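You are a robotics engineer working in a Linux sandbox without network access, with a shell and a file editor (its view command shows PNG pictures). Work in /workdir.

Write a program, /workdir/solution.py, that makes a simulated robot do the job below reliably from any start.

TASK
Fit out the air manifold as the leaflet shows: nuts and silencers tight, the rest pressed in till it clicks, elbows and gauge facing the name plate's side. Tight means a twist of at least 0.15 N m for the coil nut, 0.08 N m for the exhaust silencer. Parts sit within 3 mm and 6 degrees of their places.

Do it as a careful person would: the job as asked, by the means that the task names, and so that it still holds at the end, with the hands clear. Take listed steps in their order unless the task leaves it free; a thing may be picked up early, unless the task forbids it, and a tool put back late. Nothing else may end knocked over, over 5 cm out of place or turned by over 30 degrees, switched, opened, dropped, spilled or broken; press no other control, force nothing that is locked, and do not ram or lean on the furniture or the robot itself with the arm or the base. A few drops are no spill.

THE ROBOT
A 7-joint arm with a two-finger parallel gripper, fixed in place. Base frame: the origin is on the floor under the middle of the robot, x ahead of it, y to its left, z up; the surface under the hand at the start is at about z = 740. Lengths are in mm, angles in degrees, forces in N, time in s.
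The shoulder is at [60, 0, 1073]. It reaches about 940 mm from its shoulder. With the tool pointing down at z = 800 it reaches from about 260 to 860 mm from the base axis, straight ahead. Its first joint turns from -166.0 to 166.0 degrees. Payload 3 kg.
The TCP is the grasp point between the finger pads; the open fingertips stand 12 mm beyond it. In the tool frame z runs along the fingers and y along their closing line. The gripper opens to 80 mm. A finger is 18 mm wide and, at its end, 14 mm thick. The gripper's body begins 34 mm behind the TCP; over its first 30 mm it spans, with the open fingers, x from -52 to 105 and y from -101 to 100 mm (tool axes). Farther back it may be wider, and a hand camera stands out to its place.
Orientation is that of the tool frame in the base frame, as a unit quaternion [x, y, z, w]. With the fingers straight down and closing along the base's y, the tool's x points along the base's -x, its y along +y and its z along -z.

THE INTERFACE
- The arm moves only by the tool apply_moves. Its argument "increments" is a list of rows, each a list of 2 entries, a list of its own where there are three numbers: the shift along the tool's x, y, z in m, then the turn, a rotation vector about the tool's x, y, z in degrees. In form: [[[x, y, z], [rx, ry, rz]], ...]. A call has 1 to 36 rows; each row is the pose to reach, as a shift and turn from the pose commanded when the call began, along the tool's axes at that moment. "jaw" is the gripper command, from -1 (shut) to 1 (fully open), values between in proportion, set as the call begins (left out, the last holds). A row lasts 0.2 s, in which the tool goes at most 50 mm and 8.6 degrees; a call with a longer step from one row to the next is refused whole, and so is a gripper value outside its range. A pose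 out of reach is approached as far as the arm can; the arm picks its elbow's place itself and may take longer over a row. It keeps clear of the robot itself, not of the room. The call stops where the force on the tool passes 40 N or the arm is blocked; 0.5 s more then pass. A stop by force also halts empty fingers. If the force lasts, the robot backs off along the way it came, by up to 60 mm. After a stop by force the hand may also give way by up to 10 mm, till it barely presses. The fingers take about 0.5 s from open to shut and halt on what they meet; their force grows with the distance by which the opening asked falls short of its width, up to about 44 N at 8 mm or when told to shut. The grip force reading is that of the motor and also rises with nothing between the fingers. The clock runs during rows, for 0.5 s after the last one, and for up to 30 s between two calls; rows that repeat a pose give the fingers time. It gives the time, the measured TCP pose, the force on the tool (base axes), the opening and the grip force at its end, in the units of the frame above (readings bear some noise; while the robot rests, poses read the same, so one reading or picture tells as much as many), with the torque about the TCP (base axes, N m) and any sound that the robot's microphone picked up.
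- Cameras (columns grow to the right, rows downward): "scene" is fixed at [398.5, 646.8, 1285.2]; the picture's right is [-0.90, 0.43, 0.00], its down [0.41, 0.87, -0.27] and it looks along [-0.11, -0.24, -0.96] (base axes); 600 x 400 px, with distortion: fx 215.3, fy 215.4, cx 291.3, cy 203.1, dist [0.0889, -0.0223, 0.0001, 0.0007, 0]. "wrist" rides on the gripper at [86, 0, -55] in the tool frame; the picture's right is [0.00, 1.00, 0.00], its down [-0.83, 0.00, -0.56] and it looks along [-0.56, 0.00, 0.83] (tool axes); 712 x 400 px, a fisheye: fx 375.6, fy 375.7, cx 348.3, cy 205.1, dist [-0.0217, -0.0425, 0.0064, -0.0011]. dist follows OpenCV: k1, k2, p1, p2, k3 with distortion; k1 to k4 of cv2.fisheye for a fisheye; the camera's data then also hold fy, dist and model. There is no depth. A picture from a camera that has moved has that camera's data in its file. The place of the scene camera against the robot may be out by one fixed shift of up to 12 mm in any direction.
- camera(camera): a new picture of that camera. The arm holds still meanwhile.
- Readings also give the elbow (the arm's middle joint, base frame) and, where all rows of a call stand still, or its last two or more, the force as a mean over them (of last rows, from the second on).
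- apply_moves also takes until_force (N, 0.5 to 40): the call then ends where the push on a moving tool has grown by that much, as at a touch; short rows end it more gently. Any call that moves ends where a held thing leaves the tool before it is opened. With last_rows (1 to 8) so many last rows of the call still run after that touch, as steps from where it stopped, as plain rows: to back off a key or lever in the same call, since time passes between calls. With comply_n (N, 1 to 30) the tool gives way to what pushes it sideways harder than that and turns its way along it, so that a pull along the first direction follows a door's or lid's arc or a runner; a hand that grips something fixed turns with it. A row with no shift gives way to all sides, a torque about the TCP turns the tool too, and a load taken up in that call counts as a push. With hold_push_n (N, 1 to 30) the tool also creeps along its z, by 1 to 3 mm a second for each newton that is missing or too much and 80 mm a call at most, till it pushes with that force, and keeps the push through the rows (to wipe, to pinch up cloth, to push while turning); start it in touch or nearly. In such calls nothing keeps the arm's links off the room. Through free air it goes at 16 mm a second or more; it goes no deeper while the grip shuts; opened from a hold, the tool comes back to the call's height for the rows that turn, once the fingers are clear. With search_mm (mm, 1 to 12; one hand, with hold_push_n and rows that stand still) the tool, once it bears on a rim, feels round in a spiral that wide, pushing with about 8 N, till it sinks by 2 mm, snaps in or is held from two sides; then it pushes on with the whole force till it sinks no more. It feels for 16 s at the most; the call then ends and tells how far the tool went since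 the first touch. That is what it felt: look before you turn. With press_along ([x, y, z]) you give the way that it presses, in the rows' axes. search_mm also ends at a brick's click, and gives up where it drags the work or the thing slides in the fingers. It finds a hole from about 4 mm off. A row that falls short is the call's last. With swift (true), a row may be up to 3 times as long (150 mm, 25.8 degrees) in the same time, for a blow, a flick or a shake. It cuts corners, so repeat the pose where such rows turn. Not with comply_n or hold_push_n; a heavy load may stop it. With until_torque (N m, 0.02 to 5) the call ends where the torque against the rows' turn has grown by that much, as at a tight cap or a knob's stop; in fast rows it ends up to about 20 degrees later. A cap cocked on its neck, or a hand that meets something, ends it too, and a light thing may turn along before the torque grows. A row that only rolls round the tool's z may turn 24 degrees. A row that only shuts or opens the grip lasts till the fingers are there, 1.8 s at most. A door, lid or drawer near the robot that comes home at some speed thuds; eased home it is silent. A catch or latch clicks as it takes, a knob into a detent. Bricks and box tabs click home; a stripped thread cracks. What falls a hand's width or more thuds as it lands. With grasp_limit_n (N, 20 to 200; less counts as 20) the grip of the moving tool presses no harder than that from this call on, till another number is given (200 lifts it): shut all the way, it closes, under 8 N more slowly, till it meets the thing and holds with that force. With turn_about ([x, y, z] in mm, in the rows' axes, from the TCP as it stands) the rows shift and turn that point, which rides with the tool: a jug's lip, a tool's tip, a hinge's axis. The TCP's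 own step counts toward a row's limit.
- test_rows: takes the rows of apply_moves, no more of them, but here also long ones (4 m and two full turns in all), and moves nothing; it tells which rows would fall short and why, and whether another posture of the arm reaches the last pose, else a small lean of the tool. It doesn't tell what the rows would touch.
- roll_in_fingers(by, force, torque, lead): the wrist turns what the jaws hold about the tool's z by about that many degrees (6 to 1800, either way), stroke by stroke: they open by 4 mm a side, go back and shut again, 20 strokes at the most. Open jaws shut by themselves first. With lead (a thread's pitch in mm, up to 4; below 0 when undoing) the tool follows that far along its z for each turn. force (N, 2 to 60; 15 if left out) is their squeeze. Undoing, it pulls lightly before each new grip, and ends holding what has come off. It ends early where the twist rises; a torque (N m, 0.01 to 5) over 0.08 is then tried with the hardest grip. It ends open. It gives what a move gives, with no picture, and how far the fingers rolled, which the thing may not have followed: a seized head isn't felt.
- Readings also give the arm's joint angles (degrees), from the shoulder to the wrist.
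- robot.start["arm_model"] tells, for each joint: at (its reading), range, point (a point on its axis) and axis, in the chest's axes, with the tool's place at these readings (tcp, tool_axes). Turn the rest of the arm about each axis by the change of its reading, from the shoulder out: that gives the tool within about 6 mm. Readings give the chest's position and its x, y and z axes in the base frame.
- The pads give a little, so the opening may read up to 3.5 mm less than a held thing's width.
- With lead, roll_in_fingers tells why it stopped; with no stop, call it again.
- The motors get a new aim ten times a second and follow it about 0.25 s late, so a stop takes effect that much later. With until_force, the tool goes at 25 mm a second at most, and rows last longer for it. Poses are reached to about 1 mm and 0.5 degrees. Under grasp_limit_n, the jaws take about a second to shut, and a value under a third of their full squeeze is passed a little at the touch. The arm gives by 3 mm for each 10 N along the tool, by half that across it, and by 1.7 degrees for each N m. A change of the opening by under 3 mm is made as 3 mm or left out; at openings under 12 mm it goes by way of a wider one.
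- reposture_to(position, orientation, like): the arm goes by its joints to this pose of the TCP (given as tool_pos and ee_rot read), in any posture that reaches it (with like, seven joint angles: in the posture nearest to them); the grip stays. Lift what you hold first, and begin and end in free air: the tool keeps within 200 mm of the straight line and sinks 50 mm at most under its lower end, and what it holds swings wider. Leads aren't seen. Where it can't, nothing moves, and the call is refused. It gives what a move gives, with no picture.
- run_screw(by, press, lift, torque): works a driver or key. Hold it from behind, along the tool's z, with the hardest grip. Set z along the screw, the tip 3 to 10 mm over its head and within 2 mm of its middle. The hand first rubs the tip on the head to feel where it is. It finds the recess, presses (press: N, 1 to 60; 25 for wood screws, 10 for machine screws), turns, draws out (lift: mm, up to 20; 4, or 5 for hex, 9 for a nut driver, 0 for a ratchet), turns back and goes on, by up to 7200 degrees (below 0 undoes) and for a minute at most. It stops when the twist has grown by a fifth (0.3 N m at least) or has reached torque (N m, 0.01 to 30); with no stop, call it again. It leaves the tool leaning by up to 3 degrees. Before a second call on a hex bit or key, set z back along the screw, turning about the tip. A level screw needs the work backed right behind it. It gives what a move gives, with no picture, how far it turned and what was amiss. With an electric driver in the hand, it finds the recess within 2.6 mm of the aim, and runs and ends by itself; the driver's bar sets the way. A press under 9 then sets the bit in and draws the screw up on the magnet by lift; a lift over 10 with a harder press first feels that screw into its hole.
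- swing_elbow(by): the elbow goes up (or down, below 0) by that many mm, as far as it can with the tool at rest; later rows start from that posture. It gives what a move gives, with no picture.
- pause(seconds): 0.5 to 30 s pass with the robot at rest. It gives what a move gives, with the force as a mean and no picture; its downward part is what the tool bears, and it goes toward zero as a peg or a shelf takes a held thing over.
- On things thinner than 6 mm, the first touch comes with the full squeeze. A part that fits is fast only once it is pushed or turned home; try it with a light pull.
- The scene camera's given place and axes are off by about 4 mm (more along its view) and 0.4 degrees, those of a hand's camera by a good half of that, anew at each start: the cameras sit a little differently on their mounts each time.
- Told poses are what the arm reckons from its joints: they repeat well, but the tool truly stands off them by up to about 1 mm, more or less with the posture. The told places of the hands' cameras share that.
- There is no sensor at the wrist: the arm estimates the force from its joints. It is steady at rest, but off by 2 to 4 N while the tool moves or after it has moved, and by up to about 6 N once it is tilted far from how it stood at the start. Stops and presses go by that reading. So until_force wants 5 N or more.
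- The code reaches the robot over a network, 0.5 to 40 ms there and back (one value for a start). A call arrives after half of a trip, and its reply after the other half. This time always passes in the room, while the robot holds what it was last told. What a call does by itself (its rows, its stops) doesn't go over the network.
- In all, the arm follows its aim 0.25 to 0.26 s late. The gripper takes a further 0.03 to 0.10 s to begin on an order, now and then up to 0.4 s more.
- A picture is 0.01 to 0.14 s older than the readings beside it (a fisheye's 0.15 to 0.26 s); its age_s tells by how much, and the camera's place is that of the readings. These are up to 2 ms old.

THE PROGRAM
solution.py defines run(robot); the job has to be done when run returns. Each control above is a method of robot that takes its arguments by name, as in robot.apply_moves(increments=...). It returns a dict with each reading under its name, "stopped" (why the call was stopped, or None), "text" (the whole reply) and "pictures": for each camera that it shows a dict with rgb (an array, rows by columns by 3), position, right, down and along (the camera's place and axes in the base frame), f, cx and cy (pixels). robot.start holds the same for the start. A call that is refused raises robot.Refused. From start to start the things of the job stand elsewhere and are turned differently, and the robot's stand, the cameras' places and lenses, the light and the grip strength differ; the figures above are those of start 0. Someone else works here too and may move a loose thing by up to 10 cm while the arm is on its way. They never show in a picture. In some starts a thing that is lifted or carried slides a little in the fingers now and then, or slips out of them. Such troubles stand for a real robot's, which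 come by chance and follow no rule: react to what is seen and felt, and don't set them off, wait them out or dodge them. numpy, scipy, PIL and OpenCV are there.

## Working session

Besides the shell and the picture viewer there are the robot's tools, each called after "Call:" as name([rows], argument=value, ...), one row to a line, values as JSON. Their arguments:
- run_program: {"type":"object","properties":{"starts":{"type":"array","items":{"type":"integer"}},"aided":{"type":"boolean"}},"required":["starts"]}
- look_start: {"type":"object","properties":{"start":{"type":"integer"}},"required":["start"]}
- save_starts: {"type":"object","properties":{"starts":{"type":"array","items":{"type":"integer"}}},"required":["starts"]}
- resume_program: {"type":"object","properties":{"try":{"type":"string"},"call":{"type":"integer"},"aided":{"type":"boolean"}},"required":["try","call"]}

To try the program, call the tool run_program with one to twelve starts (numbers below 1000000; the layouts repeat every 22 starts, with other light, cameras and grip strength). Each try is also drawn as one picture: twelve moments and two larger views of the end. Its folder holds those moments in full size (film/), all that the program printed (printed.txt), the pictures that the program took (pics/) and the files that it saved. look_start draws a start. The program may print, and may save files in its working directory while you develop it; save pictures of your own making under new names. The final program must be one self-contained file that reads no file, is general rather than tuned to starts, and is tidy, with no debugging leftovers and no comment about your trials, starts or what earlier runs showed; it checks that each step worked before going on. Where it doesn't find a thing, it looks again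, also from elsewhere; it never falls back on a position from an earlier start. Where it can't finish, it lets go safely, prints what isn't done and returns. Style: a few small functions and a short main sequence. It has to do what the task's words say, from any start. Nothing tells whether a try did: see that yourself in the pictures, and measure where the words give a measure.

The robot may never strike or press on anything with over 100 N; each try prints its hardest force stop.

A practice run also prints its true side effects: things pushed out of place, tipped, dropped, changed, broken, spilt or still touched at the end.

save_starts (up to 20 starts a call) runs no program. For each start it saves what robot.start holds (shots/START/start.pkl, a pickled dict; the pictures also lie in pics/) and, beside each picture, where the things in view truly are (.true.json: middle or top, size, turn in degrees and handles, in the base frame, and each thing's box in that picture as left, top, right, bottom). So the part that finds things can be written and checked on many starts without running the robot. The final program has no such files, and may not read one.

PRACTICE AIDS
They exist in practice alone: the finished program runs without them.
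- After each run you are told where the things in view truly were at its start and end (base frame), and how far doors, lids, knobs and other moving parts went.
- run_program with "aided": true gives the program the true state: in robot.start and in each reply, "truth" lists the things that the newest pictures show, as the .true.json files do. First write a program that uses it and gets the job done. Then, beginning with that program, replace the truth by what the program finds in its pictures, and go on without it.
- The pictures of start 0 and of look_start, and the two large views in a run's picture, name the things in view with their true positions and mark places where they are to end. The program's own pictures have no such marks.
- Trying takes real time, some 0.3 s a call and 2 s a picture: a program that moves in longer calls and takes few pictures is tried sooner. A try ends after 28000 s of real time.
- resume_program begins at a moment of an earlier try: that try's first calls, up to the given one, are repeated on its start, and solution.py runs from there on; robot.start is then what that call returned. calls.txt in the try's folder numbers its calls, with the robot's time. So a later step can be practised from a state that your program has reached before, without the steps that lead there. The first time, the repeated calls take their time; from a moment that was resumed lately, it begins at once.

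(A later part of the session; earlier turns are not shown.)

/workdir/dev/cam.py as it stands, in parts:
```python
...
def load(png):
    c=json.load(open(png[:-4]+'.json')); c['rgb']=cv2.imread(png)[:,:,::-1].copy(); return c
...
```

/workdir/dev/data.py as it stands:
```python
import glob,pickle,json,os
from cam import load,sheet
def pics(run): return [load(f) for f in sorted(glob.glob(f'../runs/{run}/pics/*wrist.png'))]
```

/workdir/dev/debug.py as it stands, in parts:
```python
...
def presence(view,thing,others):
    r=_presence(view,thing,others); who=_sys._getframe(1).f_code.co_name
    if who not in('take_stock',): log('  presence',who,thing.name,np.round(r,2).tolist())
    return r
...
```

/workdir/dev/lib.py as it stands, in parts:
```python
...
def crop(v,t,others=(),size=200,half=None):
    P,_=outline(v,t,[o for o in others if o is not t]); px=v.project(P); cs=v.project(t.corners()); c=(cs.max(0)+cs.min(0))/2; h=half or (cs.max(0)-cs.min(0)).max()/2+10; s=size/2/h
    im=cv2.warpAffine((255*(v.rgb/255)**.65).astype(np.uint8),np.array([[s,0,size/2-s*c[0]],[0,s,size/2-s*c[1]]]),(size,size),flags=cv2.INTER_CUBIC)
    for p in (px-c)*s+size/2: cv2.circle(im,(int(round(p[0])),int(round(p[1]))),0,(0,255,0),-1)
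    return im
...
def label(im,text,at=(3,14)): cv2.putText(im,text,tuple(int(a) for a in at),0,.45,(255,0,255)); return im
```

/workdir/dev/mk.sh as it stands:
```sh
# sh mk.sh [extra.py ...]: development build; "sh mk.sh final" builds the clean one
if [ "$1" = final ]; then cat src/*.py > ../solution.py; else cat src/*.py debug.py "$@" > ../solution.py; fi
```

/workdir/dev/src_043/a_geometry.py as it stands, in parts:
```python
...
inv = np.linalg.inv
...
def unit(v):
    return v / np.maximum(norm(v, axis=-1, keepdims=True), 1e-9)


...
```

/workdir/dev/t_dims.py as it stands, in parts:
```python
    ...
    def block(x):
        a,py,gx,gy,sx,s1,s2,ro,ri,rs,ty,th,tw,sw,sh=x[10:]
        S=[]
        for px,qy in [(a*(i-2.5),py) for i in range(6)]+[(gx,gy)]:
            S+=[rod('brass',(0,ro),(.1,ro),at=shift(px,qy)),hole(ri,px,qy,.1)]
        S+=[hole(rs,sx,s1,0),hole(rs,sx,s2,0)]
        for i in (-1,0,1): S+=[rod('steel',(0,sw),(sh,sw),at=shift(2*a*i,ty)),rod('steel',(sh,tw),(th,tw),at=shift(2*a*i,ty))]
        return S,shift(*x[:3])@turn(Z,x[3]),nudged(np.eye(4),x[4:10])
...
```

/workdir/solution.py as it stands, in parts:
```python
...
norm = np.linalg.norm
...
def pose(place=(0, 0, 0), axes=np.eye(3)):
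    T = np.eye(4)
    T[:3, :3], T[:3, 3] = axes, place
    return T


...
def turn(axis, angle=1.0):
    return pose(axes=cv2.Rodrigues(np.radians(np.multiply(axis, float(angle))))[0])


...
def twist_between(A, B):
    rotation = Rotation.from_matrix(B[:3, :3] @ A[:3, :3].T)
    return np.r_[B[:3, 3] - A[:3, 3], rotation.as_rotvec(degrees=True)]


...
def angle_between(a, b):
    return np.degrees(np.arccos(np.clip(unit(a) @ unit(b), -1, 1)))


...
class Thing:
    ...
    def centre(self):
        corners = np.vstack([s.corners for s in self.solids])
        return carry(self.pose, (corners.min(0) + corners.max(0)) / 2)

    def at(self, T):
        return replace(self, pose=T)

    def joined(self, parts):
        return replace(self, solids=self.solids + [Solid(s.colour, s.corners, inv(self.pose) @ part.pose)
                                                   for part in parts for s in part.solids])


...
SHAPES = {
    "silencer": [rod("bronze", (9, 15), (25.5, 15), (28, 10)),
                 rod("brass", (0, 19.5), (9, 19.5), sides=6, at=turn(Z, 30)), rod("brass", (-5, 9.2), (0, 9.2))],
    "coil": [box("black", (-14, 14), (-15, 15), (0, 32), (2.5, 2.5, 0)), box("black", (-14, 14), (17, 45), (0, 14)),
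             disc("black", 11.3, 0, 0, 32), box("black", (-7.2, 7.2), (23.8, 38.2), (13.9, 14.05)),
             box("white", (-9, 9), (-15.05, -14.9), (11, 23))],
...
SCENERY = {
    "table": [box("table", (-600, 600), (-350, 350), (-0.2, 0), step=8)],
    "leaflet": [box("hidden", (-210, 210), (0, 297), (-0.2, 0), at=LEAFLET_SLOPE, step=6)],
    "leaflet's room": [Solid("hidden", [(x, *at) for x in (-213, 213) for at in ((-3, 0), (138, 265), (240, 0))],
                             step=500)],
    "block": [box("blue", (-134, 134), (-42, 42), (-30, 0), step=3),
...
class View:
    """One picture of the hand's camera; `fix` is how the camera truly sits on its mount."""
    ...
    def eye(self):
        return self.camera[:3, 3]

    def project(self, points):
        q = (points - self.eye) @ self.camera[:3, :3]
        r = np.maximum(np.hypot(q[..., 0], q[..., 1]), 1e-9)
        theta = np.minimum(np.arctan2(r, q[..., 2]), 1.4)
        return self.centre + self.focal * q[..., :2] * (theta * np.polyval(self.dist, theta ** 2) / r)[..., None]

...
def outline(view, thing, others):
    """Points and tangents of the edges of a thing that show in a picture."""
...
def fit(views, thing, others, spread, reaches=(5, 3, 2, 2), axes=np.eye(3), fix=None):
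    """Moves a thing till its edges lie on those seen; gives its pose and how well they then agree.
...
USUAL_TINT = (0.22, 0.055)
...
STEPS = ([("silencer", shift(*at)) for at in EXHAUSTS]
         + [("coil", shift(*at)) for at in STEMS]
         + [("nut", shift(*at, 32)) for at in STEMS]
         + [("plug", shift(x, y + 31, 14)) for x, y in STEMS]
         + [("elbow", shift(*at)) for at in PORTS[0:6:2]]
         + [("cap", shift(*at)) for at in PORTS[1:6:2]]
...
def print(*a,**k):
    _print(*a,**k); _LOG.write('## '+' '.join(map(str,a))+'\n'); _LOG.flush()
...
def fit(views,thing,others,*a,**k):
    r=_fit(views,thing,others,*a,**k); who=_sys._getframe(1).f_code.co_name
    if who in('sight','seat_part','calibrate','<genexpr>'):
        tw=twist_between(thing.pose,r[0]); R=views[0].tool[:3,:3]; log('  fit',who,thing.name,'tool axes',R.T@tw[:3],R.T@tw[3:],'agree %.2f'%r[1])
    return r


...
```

```bash
cd /workdir/dev; sh mk.sh final; cp -r src src_046; cp ../solution.py final_046.py; diff final_044.py ../solution.py; awk 'length>120' ../solution.py; grep -n "open(\|pickle\|imwrite" ../solution.py | grep -v is_open; head -30 ../solution.py; python3 -c "
import runpy; print('run' in runpy.run_path('../solution.py'))"
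```

```text
179c179
<     "elbow": (SIDES, [-Z, Z, Y]),
---
>     "elbow": (SIDES, [-Z, Z, Y, (0, -5, -4)]),
1263,1264c1263,1264
< def take(bench, move):
<     """Checks from just above that the part still lies there, and grips it."""
---
> def take(bench, move, stuck):
>     """Checks from just above that the part still lies there, and grips it. When the work is stuck, it goes by feel."""
1268c1268,1269
<     bench.take_stock(bench.look(), part)
---
>     if not stuck:
>         bench.take_stock(bench.look(), part)
1457a1459
>         stuck = mishaps % 4 == 3
1459,1461c1461,1462
<             move = (recover(bench, move, thorough=whim >= 2)
<                     or next_move(bench, kind, seat, whim, stuck=mishaps % 4 == 3))
<             take(bench, move)
---
>             move = recover(bench, move, thorough=whim >= 2) or next_move(bench, kind, seat, whim, stuck)
>             take(bench, move, stuck)
"""Fits out the air manifold in the leaflet's order.

Lengths are in mm, angles in degrees; a pose is a 4 x 4 matrix in the base frame.
"""
from collections import Counter
from dataclasses import dataclass, replace
from itertools import islice, product
from operator import attrgetter, itemgetter

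import cv2
import numpy as np
from scipy.spatial import ConvexHull
from scipy.spatial.transform import Rotation

# ---------------------------------------------------------------- poses

X, Y, Z = np.eye(3)
norm = np.linalg.norm
inv = np.linalg.inv
first, cost_of = itemgetter(0), attrgetter("cost")


def pose(place=(0, 0, 0), axes=np.eye(3)):
    T = np.eye(4)
    T[:3, :3], T[:3, 3] = axes, place
    return T


def shift(x=0.0, y=0.0, z=0.0):
    return pose((x, y, z))
True
```

Call:
run_program(starts=[187,188,189,190,191,192,193,194,195,196,197])

```text
start 187: the program ran to its end; ended at 3179 s after 1131 calls; force stops 0; side effects: none; picture: runs/046_start187/film.png
truly, at the start (base frame, mm): manifold block middle [549.0, 526.0, 777.0], turned -42.0 degrees; solenoid coil middle [406.0, 364.0, 756.0], turned 59.0 degrees; solenoid coil middle [602.0, 264.0, 756.0], turned -14.0 degrees; solenoid coil middle [634.0, 146.0, 756.0], turned 154.0 degrees; coil nut middle [405.0, 437.0, 746.0], turned 36.0 degrees; coil plug middle [378.0, 486.0, 753.0], turned 56.0 degrees; elbow fitting middle [340.0, 549.0, 747.0], turned 26.0 degrees; blanking cap middle [118.0, 614.0, 747.0], turned 126.0 degrees; coil nut middle [474.0, 453.0, 746.0], turned -11.0 degrees; coil plug middle [885.0, 263.0, 753.0], turned -151.0 degrees; elbow fitting middle [169.0, 685.0, 747.0], turned -3.0 degrees; blanking cap middle [195.0, 578.0, 747.0], turned 52.0 degrees; coil nut middle [655.0, 379.0, 746.0], turned 45.0 degrees; coil plug middle [684.0, 244.0, 753.0], turned 64.0 degrees; elbow fitting middle [594.0, 609.0, 747.0], turned -100.0 degrees; blanking cap middle [290.0, 428.0, 747.0], turned 58.0 degrees
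truly, at the end (base frame, mm): manifold block middle [549.0, 526.0, 777.0], turned -42.0 degrees; solenoid coil middle [522.0, 591.0, 790.0], turned -42.0 degrees; solenoid coil middle [569.0, 548.0, 790.0], turned -42.0 degrees; solenoid coil middle [616.0, 504.0, 790.0], turned -43.0 degrees; coil nut middle [606.0, 493.0, 812.0], turned 92.0 degrees; coil plug middle [535.0, 605.0, 797.0], turned -42.0 degrees; elbow fitting middle [467.0, 555.0, 779.0], turned -41.0 degrees; blanking cap middle [543.0, 496.0, 775.0], turned 170.0 degrees; coil nut middle [511.0, 579.0, 812.0], turned 83.0 degrees; coil plug middle [629.0, 519.0, 797.0], turned -42.0 degrees; elbow fitting middle [514.0, 512.0, 779.0], turned -42.0 degrees; blanking cap middle [496.0, 539.0, 775.0], turned 172.0 degrees; coil nut middle [558.0, 536.0, 812.0], turned 173.0 degrees; coil plug middle [582.0, 562.0, 797.0], turned -42.0 degrees; elbow fitting middle [562.0, 469.0, 779.0], turned -42.0 degrees; blanking cap middle [591.0, 453.0, 775.0], turned 167.0 degrees
Trying again: the silencer did not take its thread.
Trying again: the coil does not lie as it did.
Trying again: the elbow does not sit in the fingers as meant.
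The manifold is fitted out.

start 188: the program ran to its end; ended at 2936 s after 1083 calls; force stops 1, the hardest at 43 N; side effects: none; picture: runs/046_start188/film.png
truly, at the start (base frame, mm): manifold block middle [659.0, 100.0, 777.0], turned 98.0 degrees; solenoid coil middle [648.0, -349.0, 756.0], turned 26.0 degrees; solenoid coil middle [512.0, 168.0, 756.0], turned 87.0 degrees; solenoid coil middle [529.0, 96.0, 756.0], turned -11.0 degrees; coil nut middle [797.0, -195.0, 746.0], turned -144.0 degrees; coil plug middle [442.0, 42.0, 753.0], turned -146.0 degrees; elbow fitting middle [426.0, 533.0, 747.0], turned 80.0 degrees; blanking cap middle [534.0, 218.0, 747.0], turned 63.0 degrees; coil nut middle [461.0, -86.0, 746.0], turned 117.0 degrees; coil plug middle [470.0, -16.0, 753.0], turned -86.0 degrees; elbow fitting middle [792.0, 391.0, 747.0], turned 178.0 degrees; blanking cap middle [550.0, 272.0, 747.0], turned -41.0 degrees; coil nut middle [374.0, -248.0, 746.0], turned -57.0 degrees; coil plug middle [574.0, -198.0, 753.0], turned 146.0 degrees; elbow fitting middle [524.0, 460.0, 747.0], turned 48.0 degrees; blanking cap middle [459.0, 279.0, 747.0], turned 61.0 degrees
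truly, at the end (base frame, mm): manifold block middle [659.0, 100.0, 777.0], turned 98.0 degrees; solenoid coil middle [621.0, 160.0, 790.0], turned 98.0 degrees; solenoid coil middle [640.0, 33.0, 790.0], turned 98.0 degrees; solenoid coil middle [631.0, 96.0, 790.0], turned 98.0 degrees; coil nut middle [654.0, 35.0, 812.0], turned -95.0 degrees; coil plug middle [602.0, 157.0, 798.0], turned 99.0 degrees; elbow fitting middle [704.0, 26.0, 779.0], turned 98.0 degrees; blanking cap middle [673.0, 183.0, 775.0], turned 116.0 degrees; coil nut middle [645.0, 98.0, 812.0], turned 180.0 degrees; coil plug middle [621.0, 30.0, 798.0], turned 99.0 degrees; elbow fitting middle [695.0, 90.0, 779.0], turned 99.0 degrees; blanking cap middle [692.0, 57.0, 775.0], turned 133.0 degrees; coil nut middle [636.0, 162.0, 812.0], turned 53.0 degrees; coil plug middle [611.0, 93.0, 798.0], turned 98.0 degrees; elbow fitting middle [685.0, 153.0, 779.0], turned 98.0 degrees; blanking cap middle [682.0, 120.0, 775.0], turned 117.0 degrees
Trying again: the silencer did not take its thread.
The manifold is fitted out.

start 189: the program ran to its end; ended at 2984 s after 1089 calls; force stops 0; side effects: none; picture: runs/046_start189/film.png
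truly, at the start (base frame, mm): manifold block middle [527.0, 484.0, 777.0], turned -45.0 degrees; solenoid coil middle [403.0, 454.0, 756.0], turned 90.0 degrees; solenoid coil middle [464.0, 294.0, 756.0], turned 48.0 degrees; solenoid coil middle [633.0, 270.0, 756.0], turned -132.0 degrees; coil nut middle [441.0, 394.0, 746.0], turned 47.0 degrees; coil plug middle [475.0, 167.0, 753.0], turned 75.0 degrees; elbow fitting middle [251.0, 423.0, 747.0], turned 91.0 degrees; blanking cap middle [109.0, 532.0, 747.0], turned -83.0 degrees; coil nut middle [783.0, 180.0, 746.0], turned 55.0 degrees; coil plug middle [812.0, 368.0, 753.0], turned 126.0 degrees; elbow fitting middle [391.0, 353.0, 747.0], turned 42.0 degrees; blanking cap middle [343.0, 485.0, 747.0], turned -169.0 degrees; coil nut middle [588.0, 168.0, 746.0], turned -49.0 degrees; coil plug middle [539.0, 299.0, 753.0], turned -73.0 degrees; elbow fitting middle [116.0, 753.0, 747.0], turned -170.0 degrees; blanking cap middle [229.0, 476.0, 747.0], turned 119.0 degrees
truly, at the end (base frame, mm): manifold block middle [527.0, 484.0, 777.0], turned -45.0 degrees; solenoid coil middle [548.0, 504.0, 790.0], turned -45.0 degrees; solenoid coil middle [503.0, 549.0, 790.0], turned -45.0 degrees; solenoid coil middle [593.0, 458.0, 790.0], turned -45.0 degrees; coil nut middle [537.0, 493.0, 812.0], turned -178.0 degrees; coil plug middle [517.0, 563.0, 798.0], turned -45.0 degrees; elbow fitting middle [492.0, 471.0, 779.0], turned -45.0 degrees; blanking cap middle [475.0, 499.0, 775.0], turned 169.0 degrees; coil nut middle [582.0, 448.0, 812.0], turned 158.0 degrees; coil plug middle [606.0, 472.0, 797.0], turned -45.0 degrees; elbow fitting middle [446.0, 516.0, 779.0], turned -45.0 degrees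; blanking cap middle [565.0, 409.0, 775.0], turned 175.0 degrees; coil nut middle [492.0, 539.0, 812.0], turned -10.0 degrees; coil plug middle [562.0, 518.0, 798.0], turned -46.0 degrees; elbow fitting middle [537.0, 425.0, 779.0], turned -45.0 degrees; blanking cap middle [520.0, 454.0, 775.0], turned 168.0 degrees
Trying again: the silencer slipped out of the fingers.
Trying again: the plug slipped out of the fingers.
The manifold is fitted out.

start 190: the program ran to its end; ended at 2925 s after 1051 calls; force stops 0; side effects: none; picture: runs/046_start190/film.png
truly, at the start (base frame, mm): manifold block middle [615.0, 478.0, 777.0], turned -42.0 degrees; solenoid coil middle [589.0, 129.0, 756.0], turned 0.0 degrees; solenoid coil middle [757.0, 91.0, 756.0], turned 177.0 degrees; solenoid coil middle [537.0, 384.0, 756.0], turned 15.0 degrees; coil nut middle [688.0, 10.0, 746.0], turned 124.0 degrees; coil plug middle [853.0, 110.0, 753.0], turned -179.0 degrees; elbow fitting middle [480.0, 665.0, 747.0], turned 31.0 degrees; coil nut middle [434.0, 322.0, 746.0], turned -114.0 degrees; coil plug middle [565.0, 310.0, 753.0], turned 124.0 degrees; elbow fitting middle [436.0, 777.0, 747.0], turned 37.0 degrees; blanking cap middle [229.0, 433.0, 747.0], turned -23.0 degrees; coil nut middle [498.0, 248.0, 746.0], turned -92.0 degrees; coil plug middle [833.0, 326.0, 753.0], turned -88.0 degrees; elbow fitting middle [490.0, 444.0, 747.0], turned -39.0 degrees; blanking cap middle [408.0, 411.0, 747.0], turned -128.0 degrees; pressure gauge middle [305.0, 456.0, 750.0], turned 39.0 degrees
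truly, at the end (base frame, mm): manifold block middle [615.0, 478.0, 777.0], turned -42.0 degrees; solenoid coil middle [682.0, 456.0, 790.0], turned -42.0 degrees; solenoid coil middle [587.0, 542.0, 790.0], turned -42.0 degrees; solenoid coil middle [635.0, 499.0, 790.0], turned -42.0 degrees; coil nut middle [577.0, 531.0, 812.0], turned -147.0 degrees; coil plug middle [600.0, 557.0, 797.0], turned -42.0 degrees; elbow fitting middle [581.0, 463.0, 779.0], turned -42.0 degrees; blanking cap middle [658.0, 405.0, 775.0], turned 148.0 degrees; coil nut middle [625.0, 488.0, 812.0], turned -93.0 degrees; coil plug middle [648.0, 514.0, 798.0], turned -42.0 degrees; elbow fitting middle [628.0, 420.0, 779.0], turned -42.0 degrees; blanking cap middle [610.0, 448.0, 775.0], turned -175.0 degrees; coil nut middle [672.0, 445.0, 812.0], turned -21.0 degrees; coil plug middle [696.0, 471.0, 798.0], turned -42.0 degrees; elbow fitting middle [533.0, 506.0, 779.0], turned -42.0 degrees; blanking cap middle [562.0, 490.0, 775.0], turned -8.0 degrees
Trying again: the cap slipped out of the fingers.
The manifold is fitted out.

start 191: the program ran to its end; ended at 3022 s after 1070 calls; force stops 0; side effects: none; picture: runs/046_start191/film.png
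truly, at the start (base frame, mm): manifold block middle [456.0, 484.0, 777.0], turned -45.0 degrees; solenoid coil middle [465.0, 333.0, 756.0], turned 122.0 degrees; solenoid coil middle [812.0, 209.0, 756.0], turned -50.0 degrees; solenoid coil middle [606.0, 224.0, 756.0], turned 174.0 degrees; coil nut middle [708.0, 135.0, 746.0], turned 160.0 degrees; coil plug middle [332.0, 290.0, 753.0], turned -77.0 degrees; elbow fitting middle [259.0, 522.0, 747.0], turned -60.0 degrees; blanking cap middle [355.0, 683.0, 747.0], turned -121.0 degrees; coil nut middle [422.0, 115.0, 746.0], turned -168.0 degrees; coil plug middle [758.0, 377.0, 753.0], turned 179.0 degrees; elbow fitting middle [382.0, 447.0, 747.0], turned -16.0 degrees; blanking cap middle [336.0, 475.0, 747.0], turned 49.0 degrees; coil nut middle [755.0, 455.0, 746.0], turned 95.0 degrees; coil plug middle [459.0, 193.0, 753.0], turned -156.0 degrees; elbow fitting middle [410.0, 655.0, 747.0], turned -167.0 degrees; blanking cap middle [491.0, 608.0, 747.0], turned 179.0 degrees
truly, at the end (base frame, mm): manifold block middle [455.0, 482.0, 777.0], turned -45.0 degrees; solenoid coil middle [476.0, 503.0, 790.0], turned -46.0 degrees; solenoid coil middle [521.0, 458.0, 790.0], turned -44.0 degrees; solenoid coil middle [431.0, 548.0, 790.0], turned -45.0 degrees; coil nut middle [465.0, 492.0, 812.0], turned -88.0 degrees; coil plug middle [445.0, 561.0, 797.0], turned -45.0 degrees; elbow fitting middle [465.0, 424.0, 779.0], turned -45.0 degrees; blanking cap middle [494.0, 407.0, 775.0], turned 170.0 degrees; coil nut middle [420.0, 537.0, 812.0], turned -54.0 degrees; coil plug middle [535.0, 472.0, 797.0], turned -45.0 degrees; elbow fitting middle [375.0, 515.0, 779.0], turned -45.0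 degrees; blanking cap middle [403.0, 498.0, 775.0], turned 154.0 degrees; coil nut middle [511.0, 447.0, 812.0], turned -70.0 degrees; coil plug middle [490.0, 517.0, 798.0], turned -45.0 degrees; elbow fitting middle [420.0, 470.0, 779.0], turned -45.0 degrees; blanking cap middle [448.0, 453.0, 775.0], turned 160.0 degrees
The manifold is fitted out.

start 192: the program ran to its end; ended at 3052 s after 1133 calls; force stops 0; side effects: none; picture: runs/046_start192/film.png
truly, at the start (base frame, mm): manifold block middle [491.0, 449.0, 777.0], turned -45.0 degrees; solenoid coil middle [639.0, 436.0, 756.0], turned -2.0 degrees; solenoid coil middle [632.0, 174.0, 756.0], turned -111.0 degrees; solenoid coil middle [664.0, 19.0, 756.0], turned 76.0 degrees; coil nut middle [515.0, 113.0, 746.0], turned -77.0 degrees; coil plug middle [703.0, 369.0, 753.0], turned -137.0 degrees; elbow fitting middle [384.0, 760.0, 747.0], turned -138.0 degrees; blanking cap middle [376.0, 392.0, 747.0], turned 71.0 degrees; coil nut middle [579.0, 138.0, 746.0], turned -144.0 degrees; coil plug middle [562.0, 221.0, 753.0], turned 146.0 degrees; elbow fitting middle [398.0, 358.0, 747.0], turned 3.0 degrees; blanking cap middle [157.0, 556.0, 747.0], turned 45.0 degrees; coil nut middle [354.0, 182.0, 746.0], turned 9.0 degrees; coil plug middle [703.0, 150.0, 753.0], turned -84.0 degrees; elbow fitting middle [223.0, 494.0, 747.0], turned 8.0 degrees; blanking cap middle [366.0, 693.0, 747.0], turned -59.0 degrees
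truly, at the end (base frame, mm): manifold block middle [491.0, 449.0, 777.0], turned -45.0 degrees; solenoid coil middle [467.0, 515.0, 790.0], turned -45.0 degrees; solenoid coil middle [512.0, 469.0, 790.0], turned -45.0 degrees; solenoid coil middle [557.0, 424.0, 790.0], turned -45.0 degrees; coil nut middle [456.0, 504.0, 812.0], turned 23.0 degrees; coil plug middle [481.0, 528.0, 797.0], turned -45.0 degrees; elbow fitting middle [501.0, 391.0, 779.0], turned -45.0 degrees; blanking cap middle [484.0, 419.0, 775.0], turned 61.0 degrees; coil nut middle [501.0, 458.0, 812.0], turned -54.0 degrees; coil plug middle [526.0, 483.0, 797.0], turned -45.0 degrees; elbow fitting middle [411.0, 481.0, 779.0], turned -45.0 degrees; blanking cap middle [439.0, 464.0, 775.0], turned 146.0 degrees; coil nut middle [547.0, 413.0, 812.0], turned 8.0 degrees; coil plug middle [571.0, 438.0, 797.0], turned -45.0 degrees; elbow fitting middle [456.0, 436.0, 779.0], turned -45.0 degrees; blanking cap middle [530.0, 374.0, 775.0], turned 125.0 degrees
Trying again: the nut slipped out of the fingers.
Trying again: the nut slipped out of the fingers.
Trying again: the plug does not lie as it did.
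Trying again: the plug slipped out of the fingers.
Trying again: the plug slipped out of the fingers.
Trying again: the plug slipped out of the fingers.
Trying again: the plug slipped out of the fingers.
Trying again: the cap slipped out of the fingers.
The manifold is fitted out.

start 193: the program ran to its end; ended at 2885 s after 1020 calls; force stops 0; side effects: none; picture: runs/046_start193/film.png
truly, at the start (base frame, mm): manifold block middle [431.0, 452.0, 777.0], turned 31.0 degrees; solenoid coil middle [671.0, 179.0, 756.0], turned 163.0 degrees; solenoid coil middle [514.0, 183.0, 756.0], turned 92.0 degrees; solenoid coil middle [732.0, 78.0, 756.0], turned -123.0 degrees; coil nut middle [528.0, 378.0, 746.0], turned -130.0 degrees; coil plug middle [614.0, 445.0, 753.0], turned -111.0 degrees; elbow fitting middle [295.0, 518.0, 747.0], turned -127.0 degrees; blanking cap middle [225.0, 809.0, 747.0], turned 29.0 degrees; coil nut middle [695.0, 16.0, 746.0], turned 53.0 degrees; coil plug middle [556.0, 295.0, 753.0], turned 135.0 degrees; elbow fitting middle [136.0, 773.0, 747.0], turned -9.0 degrees; blanking cap middle [424.0, 607.0, 747.0], turned -153.0 degrees; coil nut middle [620.0, 232.0, 746.0], turned 108.0 degrees; coil plug middle [573.0, 80.0, 753.0], turned 125.0 degrees; elbow fitting middle [100.0, 519.0, 747.0], turned -108.0 degrees; blanking cap middle [451.0, 681.0, 747.0], turned 176.0 degrees
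truly, at the end (base frame, mm): manifold block middle [430.0, 453.0, 777.0], turned 31.0 degrees; solenoid coil middle [416.0, 478.0, 790.0], turned 30.0 degrees; solenoid coil middle [471.0, 511.0, 790.0], turned 30.0 degrees; solenoid coil middle [361.0, 446.0, 790.0], turned 30.0 degrees; coil nut middle [368.0, 432.0, 812.0], turned -172.0 degrees; coil plug middle [461.0, 528.0, 798.0], turned 30.0 degrees; elbow fitting middle [489.0, 448.0, 779.0], turned 30.0 degrees; blanking cap middle [402.0, 406.0, 775.0], turned 48.0 degrees; coil nut middle [423.0, 465.0, 812.0], turned 95.0 degrees; coil plug middle [406.0, 495.0, 798.0], turned 30.0 degrees; elbow fitting middle [379.0, 383.0, 779.0], turned 31.0 degrees; blanking cap middle [512.0, 471.0, 775.0], turned 51.0 degrees; coil nut middle [478.0, 498.0, 812.0], turned 54.0 degrees; coil plug middle [351.0, 463.0, 798.0], turned 31.0 degrees; elbow fitting middle [434.0, 416.0, 779.0], turned 31.0 degrees; blanking cap middle [457.0, 439.0, 775.0], turned -124.0 degrees
Trying again: there is no room to grip the cap.
The manifold is fitted out.

start 194: the program ran to its end; ended at 3785 s after 1347 calls; force stops 0; side effects: none; picture: runs/046_start194/film.png
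truly, at the start (base frame, mm): manifold block middle [475.0, 395.0, 777.0], turned 70.0 degrees; solenoid coil middle [700.0, -4.0, 756.0], turned -8.0 degrees; solenoid coil middle [797.0, 75.0, 756.0], turned 26.0 degrees; solenoid coil middle [535.0, 168.0, 756.0], turned -19.0 degrees; coil nut middle [623.0, 236.0, 746.0], turned 42.0 degrees; coil plug middle [789.0, 364.0, 753.0], turned 115.0 degrees; elbow fitting middle [435.0, 657.0, 747.0], turned 179.0 degrees; blanking cap middle [241.0, 529.0, 747.0], turned -108.0 degrees; coil nut middle [700.0, 90.0, 746.0], turned 60.0 degrees; coil plug middle [721.0, 181.0, 753.0], turned -8.0 degrees; elbow fitting middle [602.0, 553.0, 747.0], turned -34.0 degrees; blanking cap middle [338.0, 483.0, 747.0], turned -67.0 degrees; coil nut middle [677.0, 247.0, 746.0], turned 66.0 degrees; coil plug middle [870.0, 340.0, 753.0], turned 60.0 degrees; elbow fitting middle [388.0, 512.0, 747.0], turned -125.0 degrees; blanking cap middle [230.0, 449.0, 747.0], turned -17.0 degrees
truly, at the end (base frame, mm): manifold block middle [475.0, 395.0, 777.0], turned 70.0 degrees; solenoid coil middle [426.0, 345.0, 790.0], turned 70.0 degrees; solenoid coil middle [448.0, 405.0, 790.0], turned 70.0 degrees; solenoid coil middle [470.0, 465.0, 790.0], turned 70.0 degrees; coil nut middle [440.0, 340.0, 812.0], turned -156.0 degrees; coil plug middle [407.0, 352.0, 798.0], turned 70.0 degrees; elbow fitting middle [479.0, 308.0, 779.0], turned 70.0 degrees; blanking cap middle [483.0, 341.0, 775.0], turned 118.0 degrees; coil nut middle [462.0, 400.0, 812.0], turned 127.0 degrees; coil plug middle [430.0, 412.0, 798.0], turned 70.0 degrees; elbow fitting middle [501.0, 368.0, 779.0], turned 69.0 degrees; blanking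 cap middle [527.0, 461.0, 775.0], turned -101.0 degrees; coil nut middle [484.0, 460.0, 812.0], turned 91.0 degrees; coil plug middle [452.0, 472.0, 798.0], turned 70.0 degrees; elbow fitting middle [523.0, 429.0, 779.0], turned 70.0 degrees; blanking cap middle [505.0, 401.0, 775.0], turned -100.0 degrees
Trying again: the silencer slipped out of the fingers.
Trying again: the coil slipped out of the fingers.
Trying again: the nut slipped out of the fingers.
Trying again: the nut does not lie as it did.
Trying again: the plug slipped out of the fingers.
Trying again: the elbow slipped out of the fingers.
Trying again: the gauge slipped out of the fingers.
Trying again: the gauge does not lie as it did.
Trying again: the gauge does not lie as it did.
Trying again: the gauge does not lie as it did.
Trying again: the hand met something on its way to the gauge.
Trying again: the gauge does not sit in the fingers as meant.
Trying again: the hand met something on its way to the gauge.
The manifold is fitted out.

start 195: the program ran to its end; ended at 2883 s after 992 calls; force stops 0; side effects: none; picture: runs/046_start195/film.png
truly, at the start (base frame, mm): manifold block middle [475.0, 423.0, 777.0], turned -39.0 degrees; solenoid coil middle [626.0, 52.0, 756.0], turned -122.0 degrees; solenoid coil middle [525.0, 112.0, 756.0], turned 82.0 degrees; solenoid coil middle [340.0, 143.0, 756.0], turned 111.0 degrees; coil nut middle [583.0, 209.0, 746.0], turned 155.0 degrees; coil plug middle [452.0, 244.0, 753.0], turned 117.0 degrees; elbow fitting middle [155.0, 469.0, 759.0], turned 137.0 degrees; blanking cap middle [160.0, 793.0, 747.0], turned 127.0 degrees; coil nut middle [807.0, 195.0, 746.0], turned 32.0 degrees; coil plug middle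 [653.0, -39.0, 753.0], turned 114.0 degrees; elbow fitting middle [355.0, 396.0, 747.0], turned 41.0 degrees; blanking cap middle [402.0, 347.0, 747.0], turned -6.0 degrees; coil nut middle [666.0, 320.0, 746.0], turned 155.0 degrees; coil plug middle [491.0, 190.0, 753.0], turned 98.0 degrees; elbow fitting middle [284.0, 363.0, 747.0], turned 31.0 degrees; blanking cap middle [342.0, 310.0, 747.0], turned 140.0 degrees
truly, at the end (base frame, mm): manifold block middle [475.0, 422.0, 777.0], turned -39.0 degrees; solenoid coil middle [543.0, 404.0, 790.0], turned -39.0 degrees; solenoid coil middle [443.0, 484.0, 790.0], turned -39.0 degrees; solenoid coil middle [493.0, 444.0, 790.0], turned -39.0 degrees; coil nut middle [483.0, 433.0, 812.0], turned -83.0 degrees; coil plug middle [555.0, 419.0, 797.0], turned -39.0 degrees; elbow fitting middle [391.0, 445.0, 779.0], turned -39.0 degrees; blanking cap middle [471.0, 391.0, 775.0], turned 136.0 degrees; coil nut middle [533.0, 392.0, 812.0], turned 151.0 degrees; coil plug middle [505.0, 460.0, 798.0], turned -39.0 degrees; elbow fitting middle [491.0, 365.0, 779.0], turned -39.0 degrees; blanking cap middle [521.0, 351.0, 775.0], turned 19.0 degrees; coil nut middle [433.0, 473.0, 812.0], turned -55.0 degrees; coil plug middle [456.0, 500.0, 797.0], turned -38.0 degrees; elbow fitting middle [441.0, 405.0, 779.0], turned -39.0 degrees; blanking cap middle [421.0, 432.0, 775.0], turned 131.0 degrees
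The manifold is fitted out.

start 196: the program ran to its end; ended at 2921 s after 1061 calls; force stops 0; side effects: none; picture: runs/046_start196/film.png
truly, at the start (base frame, mm): manifold block middle [340.0, 329.0, 777.0], turned 136.0 degrees; solenoid coil middle [748.0, 111.0, 756.0], turned 19.0 degrees; solenoid coil middle [701.0, 42.0, 756.0], turned 104.0 degrees; solenoid coil middle [603.0, 208.0, 756.0], turned -133.0 degrees; coil nut middle [386.0, 449.0, 746.0], turned -94.0 degrees; coil plug middle [458.0, 484.0, 753.0], turned -114.0 degrees; elbow fitting middle [168.0, 510.0, 747.0], turned -82.0 degrees; blanking cap middle [370.0, 574.0, 747.0], turned -92.0 degrees; coil nut middle [593.0, 141.0, 746.0], turned -170.0 degrees; coil plug middle [603.0, 455.0, 753.0], turned 43.0 degrees; elbow fitting middle [328.0, 481.0, 747.0], turned -32.0 degrees; blanking cap middle [481.0, 596.0, 747.0], turned -113.0 degrees; coil nut middle [839.0, 242.0, 746.0], turned 128.0 degrees; coil plug middle [476.0, 95.0, 753.0], turned -88.0 degrees; pressure gauge middle [33.0, 646.0, 750.0], turned -74.0 degrees; exhaust silencer middle [115.0, 547.0, 748.0], turned 176.0 degrees
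truly, at the end (base frame, mm): manifold block middle [338.0, 326.0, 777.0], turned 137.0 degrees; solenoid coil middle [272.0, 349.0, 790.0], turned 137.0 degrees; solenoid coil middle [365.0, 261.0, 790.0], turned 137.0 degrees; solenoid coil middle [318.0, 305.0, 790.0], turned 137.0 degrees; coil nut middle [375.0, 272.0, 812.0], turned -121.0 degrees; coil plug middle [352.0, 247.0, 798.0], turned 137.0 degrees; elbow fitting middle [373.0, 340.0, 779.0], turned 137.0 degrees; blanking cap middle [391.0, 312.0, 775.0], turned -23.0 degrees; coil nut middle [328.0, 316.0, 812.0], turned -133.0 degrees; coil plug middle [258.0, 334.0, 798.0], turned 137.0 degrees; elbow fitting middle [326.0, 384.0, 779.0], turned 138.0 degrees; blanking cap middle [297.0, 399.0, 775.0], turned -22.0 degrees; coil nut middle [281.0, 359.0, 812.0], turned 111.0 degrees; coil plug middle [305.0, 291.0, 798.0], turned 137.0 degrees; elbow fitting middle [419.0, 296.0, 779.0], turned 137.0 degrees; blanking cap middle [344.0, 356.0, 775.0], turned -10.0 degrees
Trying again: the plug does not lie as it did.
Trying again: the plug does not lie as it did.
The manifold is fitted out.

start 197: the program ran to its end; ended at 2954 s after 1060 calls; force stops 0; side effects: none; picture: runs/046_start197/film.png
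truly, at the start (base frame, mm): manifold block middle [471.0, 341.0, 777.0], turned -42.0 degrees; solenoid coil middle [295.0, 323.0, 756.0], turned -47.0 degrees; solenoid coil middle [555.0, 503.0, 756.0], turned -86.0 degrees; solenoid coil middle [579.0, 84.0, 756.0], turned 66.0 degrees; coil nut middle [329.0, 200.0, 746.0], turned -169.0 degrees; coil plug middle [881.0, 256.0, 753.0], turned -146.0 degrees; elbow fitting middle [122.0, 432.0, 747.0], turned 91.0 degrees; blanking cap middle [322.0, 468.0, 747.0], turned -67.0 degrees; coil nut middle [451.0, 191.0, 746.0], turned 55.0 degrees; coil plug middle [786.0, 452.0, 753.0], turned -24.0 degrees; elbow fitting middle [367.0, 540.0, 747.0], turned 64.0 degrees; blanking cap middle [202.0, 350.0, 747.0], turned -31.0 degrees; coil nut middle [658.0, 124.0, 746.0], turned 104.0 degrees; coil plug middle [508.0, 154.0, 753.0], turned -69.0 degrees; elbow fitting middle [321.0, 693.0, 747.0], turned -125.0 degrees; blanking cap middle [505.0, 554.0, 747.0], turned -146.0 degrees
truly, at the end (base frame, mm): manifold block middle [472.0, 341.0, 777.0], turned -42.0 degrees; solenoid coil middle [491.0, 363.0, 790.0], turned -42.0 degrees; solenoid coil middle [444.0, 406.0, 790.0], turned -42.0 degrees; solenoid coil middle [539.0, 320.0, 790.0], turned -42.0 degrees; coil nut middle [434.0, 394.0, 812.0], turned -127.0 degrees; coil plug middle [457.0, 420.0, 798.0], turned -42.0 degrees; elbow fitting middle [437.0, 327.0, 779.0], turned -42.0 degrees; blanking cap middle [466.0, 311.0, 775.0], turned 157.0 degrees; coil nut middle [528.0, 308.0, 812.0], turned -165.0 degrees; coil plug middle [552.0, 334.0, 798.0], turned -42.0 degrees; elbow fitting middle [389.0, 370.0, 779.0], turned -42.0 degrees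; blanking cap middle [418.0, 354.0, 775.0], turned 26.0 degrees; coil nut middle [481.0, 351.0, 812.0], turned -146.0 degrees; coil plug middle [504.0, 377.0, 797.0], turned -42.0 degrees; elbow fitting middle [484.0, 284.0, 779.0], turned -42.0 degrees; blanking cap middle [513.0, 268.0, 775.0], turned 158.0 degrees
The manifold is fitted out.
```

```bash
cd /workdir/dev; cat > t_final.py <<'E'
from lib import *
import glob as _g
rows=[]
for r in sorted(_g.glob(f'../runs/{sys.argv[1]}_*')):
    fs=sorted(_g.glob(f'{r}/pics/*_wrist.png'),key=lambda f:int(f.split('/')[-1].split('_')[0]))
    x,y,a=eval(sys.argv[2])[int(r[-3:])]
    B=pose((x,y,774))@turn(Z,a); block=Thing('block',SCENERY['block'],B); parts=[Thing(k,SHAPES[k],B@s) for k,s in STEPS]
    views=[View(load(f),80,np.eye(4),USUAL_TINT) for f in fs[-40:]]; out=[]; ims=[]
    for k in (0,1,17):
        def merit(v):
            p=parts[k]; return len(outline(v,p,[block]+[q for q in parts if q is not p])[0])/norm(v.eye-p.centre())*(norm(v.project(p.centre())-v.centre)<280)
        v=views[-1] if k==17 else max(views,key=merit)
        T,ag=fit([v],block.joined(parts[2:11]),[],(4,4,4,.5,.5,1),(20,14,10,6,4,2,2))
        P=[p.at(T@s) for p,(_,s) in zip(parts,STEPS)]; others=[block.at(T)]+[q for q in P[:11] if q is not P[k]]
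        S,g=max((fit([v],P[k].at(P[k].pose@turn(Z,w)),others,(.5,.5,3,1,1,5),(6,4,2,2)) for w in ((0,) if k==17 else range(0,60,10))),key=lambda t:t[1])
        tw=twist_between(P[k].pose,S); out.append('%s off %.1f mm tilt %.1f%s (%.2f)'%(P[k].name[:3],norm(tw[:3]),angle_between(S[:3,2],T[:3,2]),' turn %.1f'%tw[5] if k==17 else '',g))
        ims.append(crop(v,P[k].at(S),others,size=180))
    print(r[-3:],'; '.join(out)); rows.append(label(np.hstack(ims),r[-3:]))
while len(rows)%3: rows.append(rows[0]*0)
cv2.imwrite('/tmp/c.png',np.vstack([np.hstack(rows[i:i+3]) for i in range(0,len(rows),3)])[:,:,::-1])
E
python3 t_final.py 046 "{187:(549,526,-42),188:(659,100,98),189:(527,484,-45),190:(615,478,-42),191:(455,482,-45),192:(491,449,-45),193:(430,453,31),194:(475,395,70),195:(475,422,-39),196:(338,326,137),197:(472,341,-42)}"; cmp ../solution.py ../runs/046_start197/solution.py && cmp ../solution.py final_046.py && echo same
```

```text
187 sil off 0.6 mm tilt 0.2 (0.66); sil off 1.9 mm tilt 0.4 (0.65); gau off 0.5 mm tilt 0.5 turn -0.3 (0.58)
188 sil off 0.6 mm tilt 0.2 (0.55); sil off 0.8 mm tilt 0.7 (0.15); gau off 1.1 mm tilt 0.3 turn -0.9 (0.53)
189 sil off 0.2 mm tilt 0.1 (0.66); sil off 1.6 mm tilt 0.9 (0.62); gau off 1.2 mm tilt 0.6 turn 0.0 (0.64)
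190 sil off 0.1 mm tilt 0.8 (0.65); sil off 1.6 mm tilt 0.4 (0.57); gau off 0.8 mm tilt 0.5 turn -0.7 (0.63)
191 sil off 0.4 mm tilt 0.4 (0.59); sil off 1.6 mm tilt 0.3 (0.61); gau off 1.6 mm tilt 0.6 turn 0.3 (0.62)
192 sil off 0.2 mm tilt 0.3 (0.67); sil off 0.2 mm tilt 1.2 (0.58); gau off 1.1 mm tilt 0.3 turn -0.1 (0.64)
193 sil off 0.5 mm tilt 0.6 (0.55); sil off 0.3 mm tilt 0.1 (0.15); gau off 0.9 mm tilt 0.3 turn 0.5 (0.65)
194 sil off 0.3 mm tilt 0.8 (0.48); sil off 0.8 mm tilt 0.7 (0.52); gau off 0.3 mm tilt 0.2 turn 0.7 (0.49)
195 sil off 0.5 mm tilt 0.2 (0.57); sil off 5.0 mm tilt 0.2 (0.60); gau off 0.8 mm tilt 0.3 turn -0.4 (0.65)
196 sil off 1.2 mm tilt 0.7 (0.60); sil off 0.9 mm tilt 0.0 (0.78); gau off 0.6 mm tilt 0.3 turn 0.3 (0.50)
197 sil off 1.2 mm tilt 0.7 (0.59); sil off 0.4 mm tilt 1.2 (0.64); gau off 1.1 mm tilt 0.4 turn 0.4 (0.62)
same
```

View /tmp/c.png

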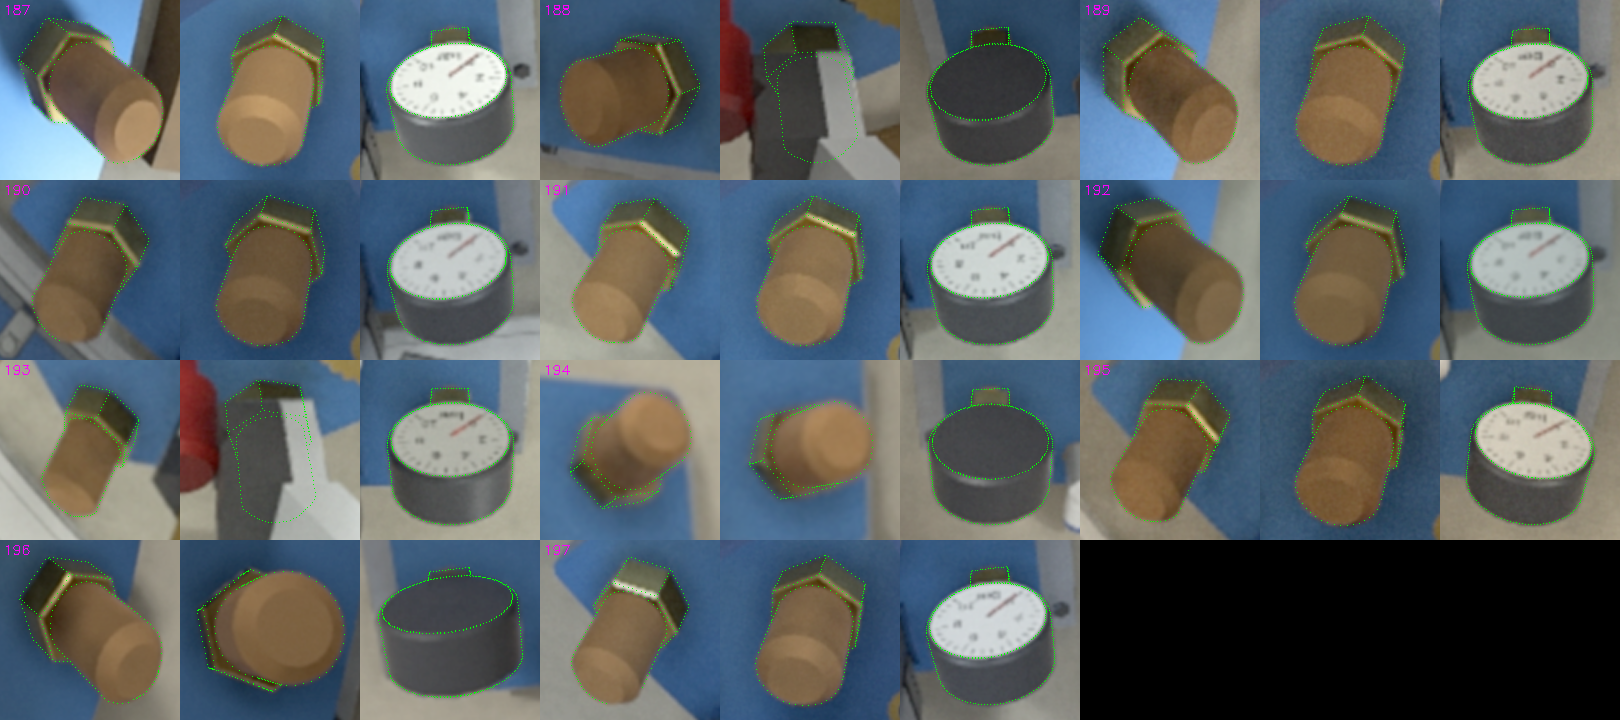

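```bash
cd /workdir/dev; cat > t_final2.py <<'E'
from lib import *
import glob as _g
ims=[]
for s,(x,y,a) in eval(sys.argv[1]).items():
    r=f'../runs/046_start{s}'
    fs=sorted(_g.glob(f'{r}/pics/*_wrist.png'),key=lambda f:int(f.split('/')[-1].split('_')[0]))
    B=pose((x,y,774))@turn(Z,a); block=Thing('block',SCENERY['block'],B)
    early=[View(load(f),80,np.eye(4),USUAL_TINT) for f in fs[1:18]]; close=early[13:]; fits=[]
    for g in product(*[(-5,0,5)]*3):
        T,ag=fit(close,block,[],(2,2,.01,.01,.01,1),(20,14,10,5,3,2),fix=pose(g)); fits.append((ag,T,inv(close[0].told)@close[0].camera))
    ag,T,fix=max(fits,key=first); fit(close+early[:13],block.at(T),[],(3,3,.3,.02,.02,1),(12,6,3,2,2),fix=fix); fix=inv(close[0].told)@close[0].camera
    parts=[Thing(k,SHAPES[k],B@q) for k,q in STEPS]; views=[View(load(f),80,fix,USUAL_TINT) for f in fs[-40:]]; out=[]
    for k in (0,1):
        p=parts[k]; others=[block]+[q for q in parts[:11] if q is not p]
        V=[v for v in views if norm(v.eye-p.centre())<260 and min(presence(v,p,others)-np.array((.3,.8)))>0]
        S,g=max((fit(V,p.at(p.pose@turn(Z,w)),others,(2,2,4,1,1,5),(8,6,4,2,2)) for w in range(0,60,10)),key=lambda t:t[1])
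        out.append('%d views off %s tilt %.1f (%.2f)'%(len(V),twist_between(p.pose,S)[:3],angle_between(S[:3,2],Z),g))
        if k==1 and s in(188,193,195):
            ims+=[label(crop(v,p.at(S),others,size=240),str(s)) for v in sorted(V,key=lambda v:unit(v.eye-p.centre())[2])[:2]]
    print(s,'; '.join(out))
if ims: cv2.imwrite('/tmp/c.png',np.hstack(ims)[:,:,::-1])
E
export OMP_NUM_THREADS=1 OPENBLAS_NUM_THREADS=1
python3 t_final2.py "{187:(549,526,-42),188:(659,100,98),193:(430,453,31),194:(475,395,70),195:(475,422,-39)}" > /tmp/o0 2>&1 &
python3 t_final2.py "{189:(527,484,-45),190:(615,478,-42),191:(455,482,-45),192:(491,449,-45),196:(338,326,137),197:(472,341,-42)}" > /tmp/o1 2>&1; wait; cat /tmp/o0 /tmp/o1
```

```text
187 4 views off [-0.  -1.1 -0.2] tilt 0.2 (0.58); 2 views off [-0.3 -1.5  1.1] tilt 1.6 (0.63)
Traceback (most recent call last):
  File "/workdir/dev/t_final2.py", line 16, in <module>
    S,g=max((fit(V,p.at(p.pose@turn(Z,w)),others,(2,2,4,1,1,5),(8,6,4,2,2)) for w in range(0,60,10)),key=lambda t:t[1])
        ~~~^^^^^^^^^^^^^^^^^^^^^^^^^^^^^^^^^^^^^^^^^^^^^^^^^^^^^^^^^^^^^^^^^^^^^^^^^^^^^^^^^^^^^^^^^^^^^^^^^^^^^^^^^^^^
  File "/workdir/dev/t_final2.py", line 16, in <genexpr>
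    S,g=max((fit(V,p.at(p.pose@turn(Z,w)),others,(2,2,4,1,1,5),(8,6,4,2,2)) for w in range(0,60,10)),key=lambda t:t[1])
             ~~~^^^^^^^^^^^^^^^^^^^^^^^^^^^^^^^^^^^^^^^^^^^^^^^^^^^^^^^^^^^
  File "/workdir/dev/src/c_view.py", line 264, in fit
    for reach in np.round(np.multiply(reaches, max(1, 170 / norm(thing.centre() - views[0].eye)))):
                                                                                  ~~~~~^^^
IndexError: list index out of range
189 4 views off [ 0.6 -0.8  0.1] tilt 0.2 (0.59); 3 views off [ 0.5 -0.6 -0.1] tilt 0.2 (0.55)
190 4 views off [ 0.3  0.3 -0.1] tilt 0.3 (0.54); 4 views off [ 0.3  0.2 -0.1] tilt 0.2 (0.38)
191 4 views off [ 0.   0.2 -0.1] tilt 0.4 (0.60); 4 views off [0.1 0.1 0. ] tilt 0.3 (0.49)
192 4 views off [-0.  -0.3  0.2] tilt 0.2 (0.58); 2 views off [-0.1 -1.   1.3] tilt 1.3 (0.52)
196 4 views off [0.5 0.8 0.1] tilt 0.3 (0.49); 4 views off [0.6 0.9 0.2] tilt 0.5 (0.48)
197 3 views off [-0.7  0.5 -0.4] tilt 0.3 (0.63); 4 views off [-1.1 -0.1  0.4] tilt 0.4 (0.49)
```

View /tmp/c.png

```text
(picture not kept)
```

```bash
cd /workdir/dev; rm /tmp/c.png; sed -i 's/fs\[-40:\]/fs[-75:]/; s/<260 and/<330 and/; s/(\.3,\.8)/(.2,.7)/' t_final2.py; python3 t_final2.py "{188:(659,100,98),193:(430,453,31),194:(475,395,70),195:(475,422,-39)}"
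```

```text
188 9 views off [-1.3  0.3 -0. ] tilt 0.1 (0.48); 8 views off [-1.3  0.7 -0.2] tilt 0.6 (0.46)
193 12 views off [ 0.4 -0.6  0.1] tilt 0.9 (0.37); 12 views off [ 0.1 -1.2 -0. ] tilt 0.6 (0.33)
194 7 views off [-0.   0.3  0.6] tilt 0.4 (0.46); 10 views off [0.5 0.2 0.4] tilt 0.9 (0.41)
195 15 views off [-0.2 -0.1 -0.4] tilt 0.5 (0.39); 17 views off [-0.5 -0.1 -0.3] tilt 0.2 (0.40)
```

View /tmp/c.png

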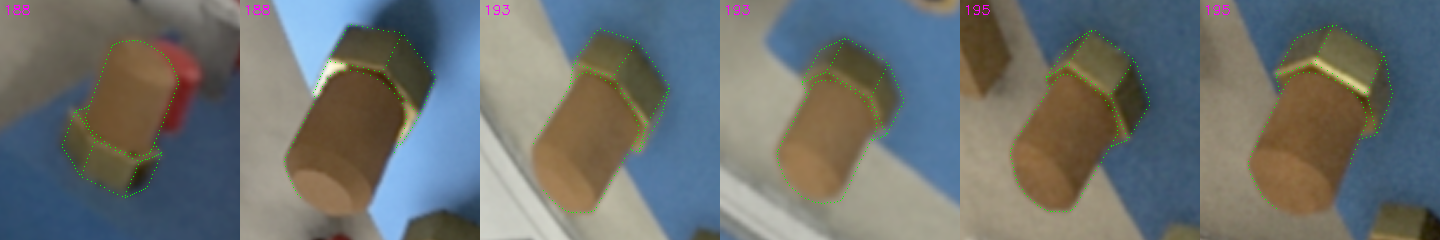

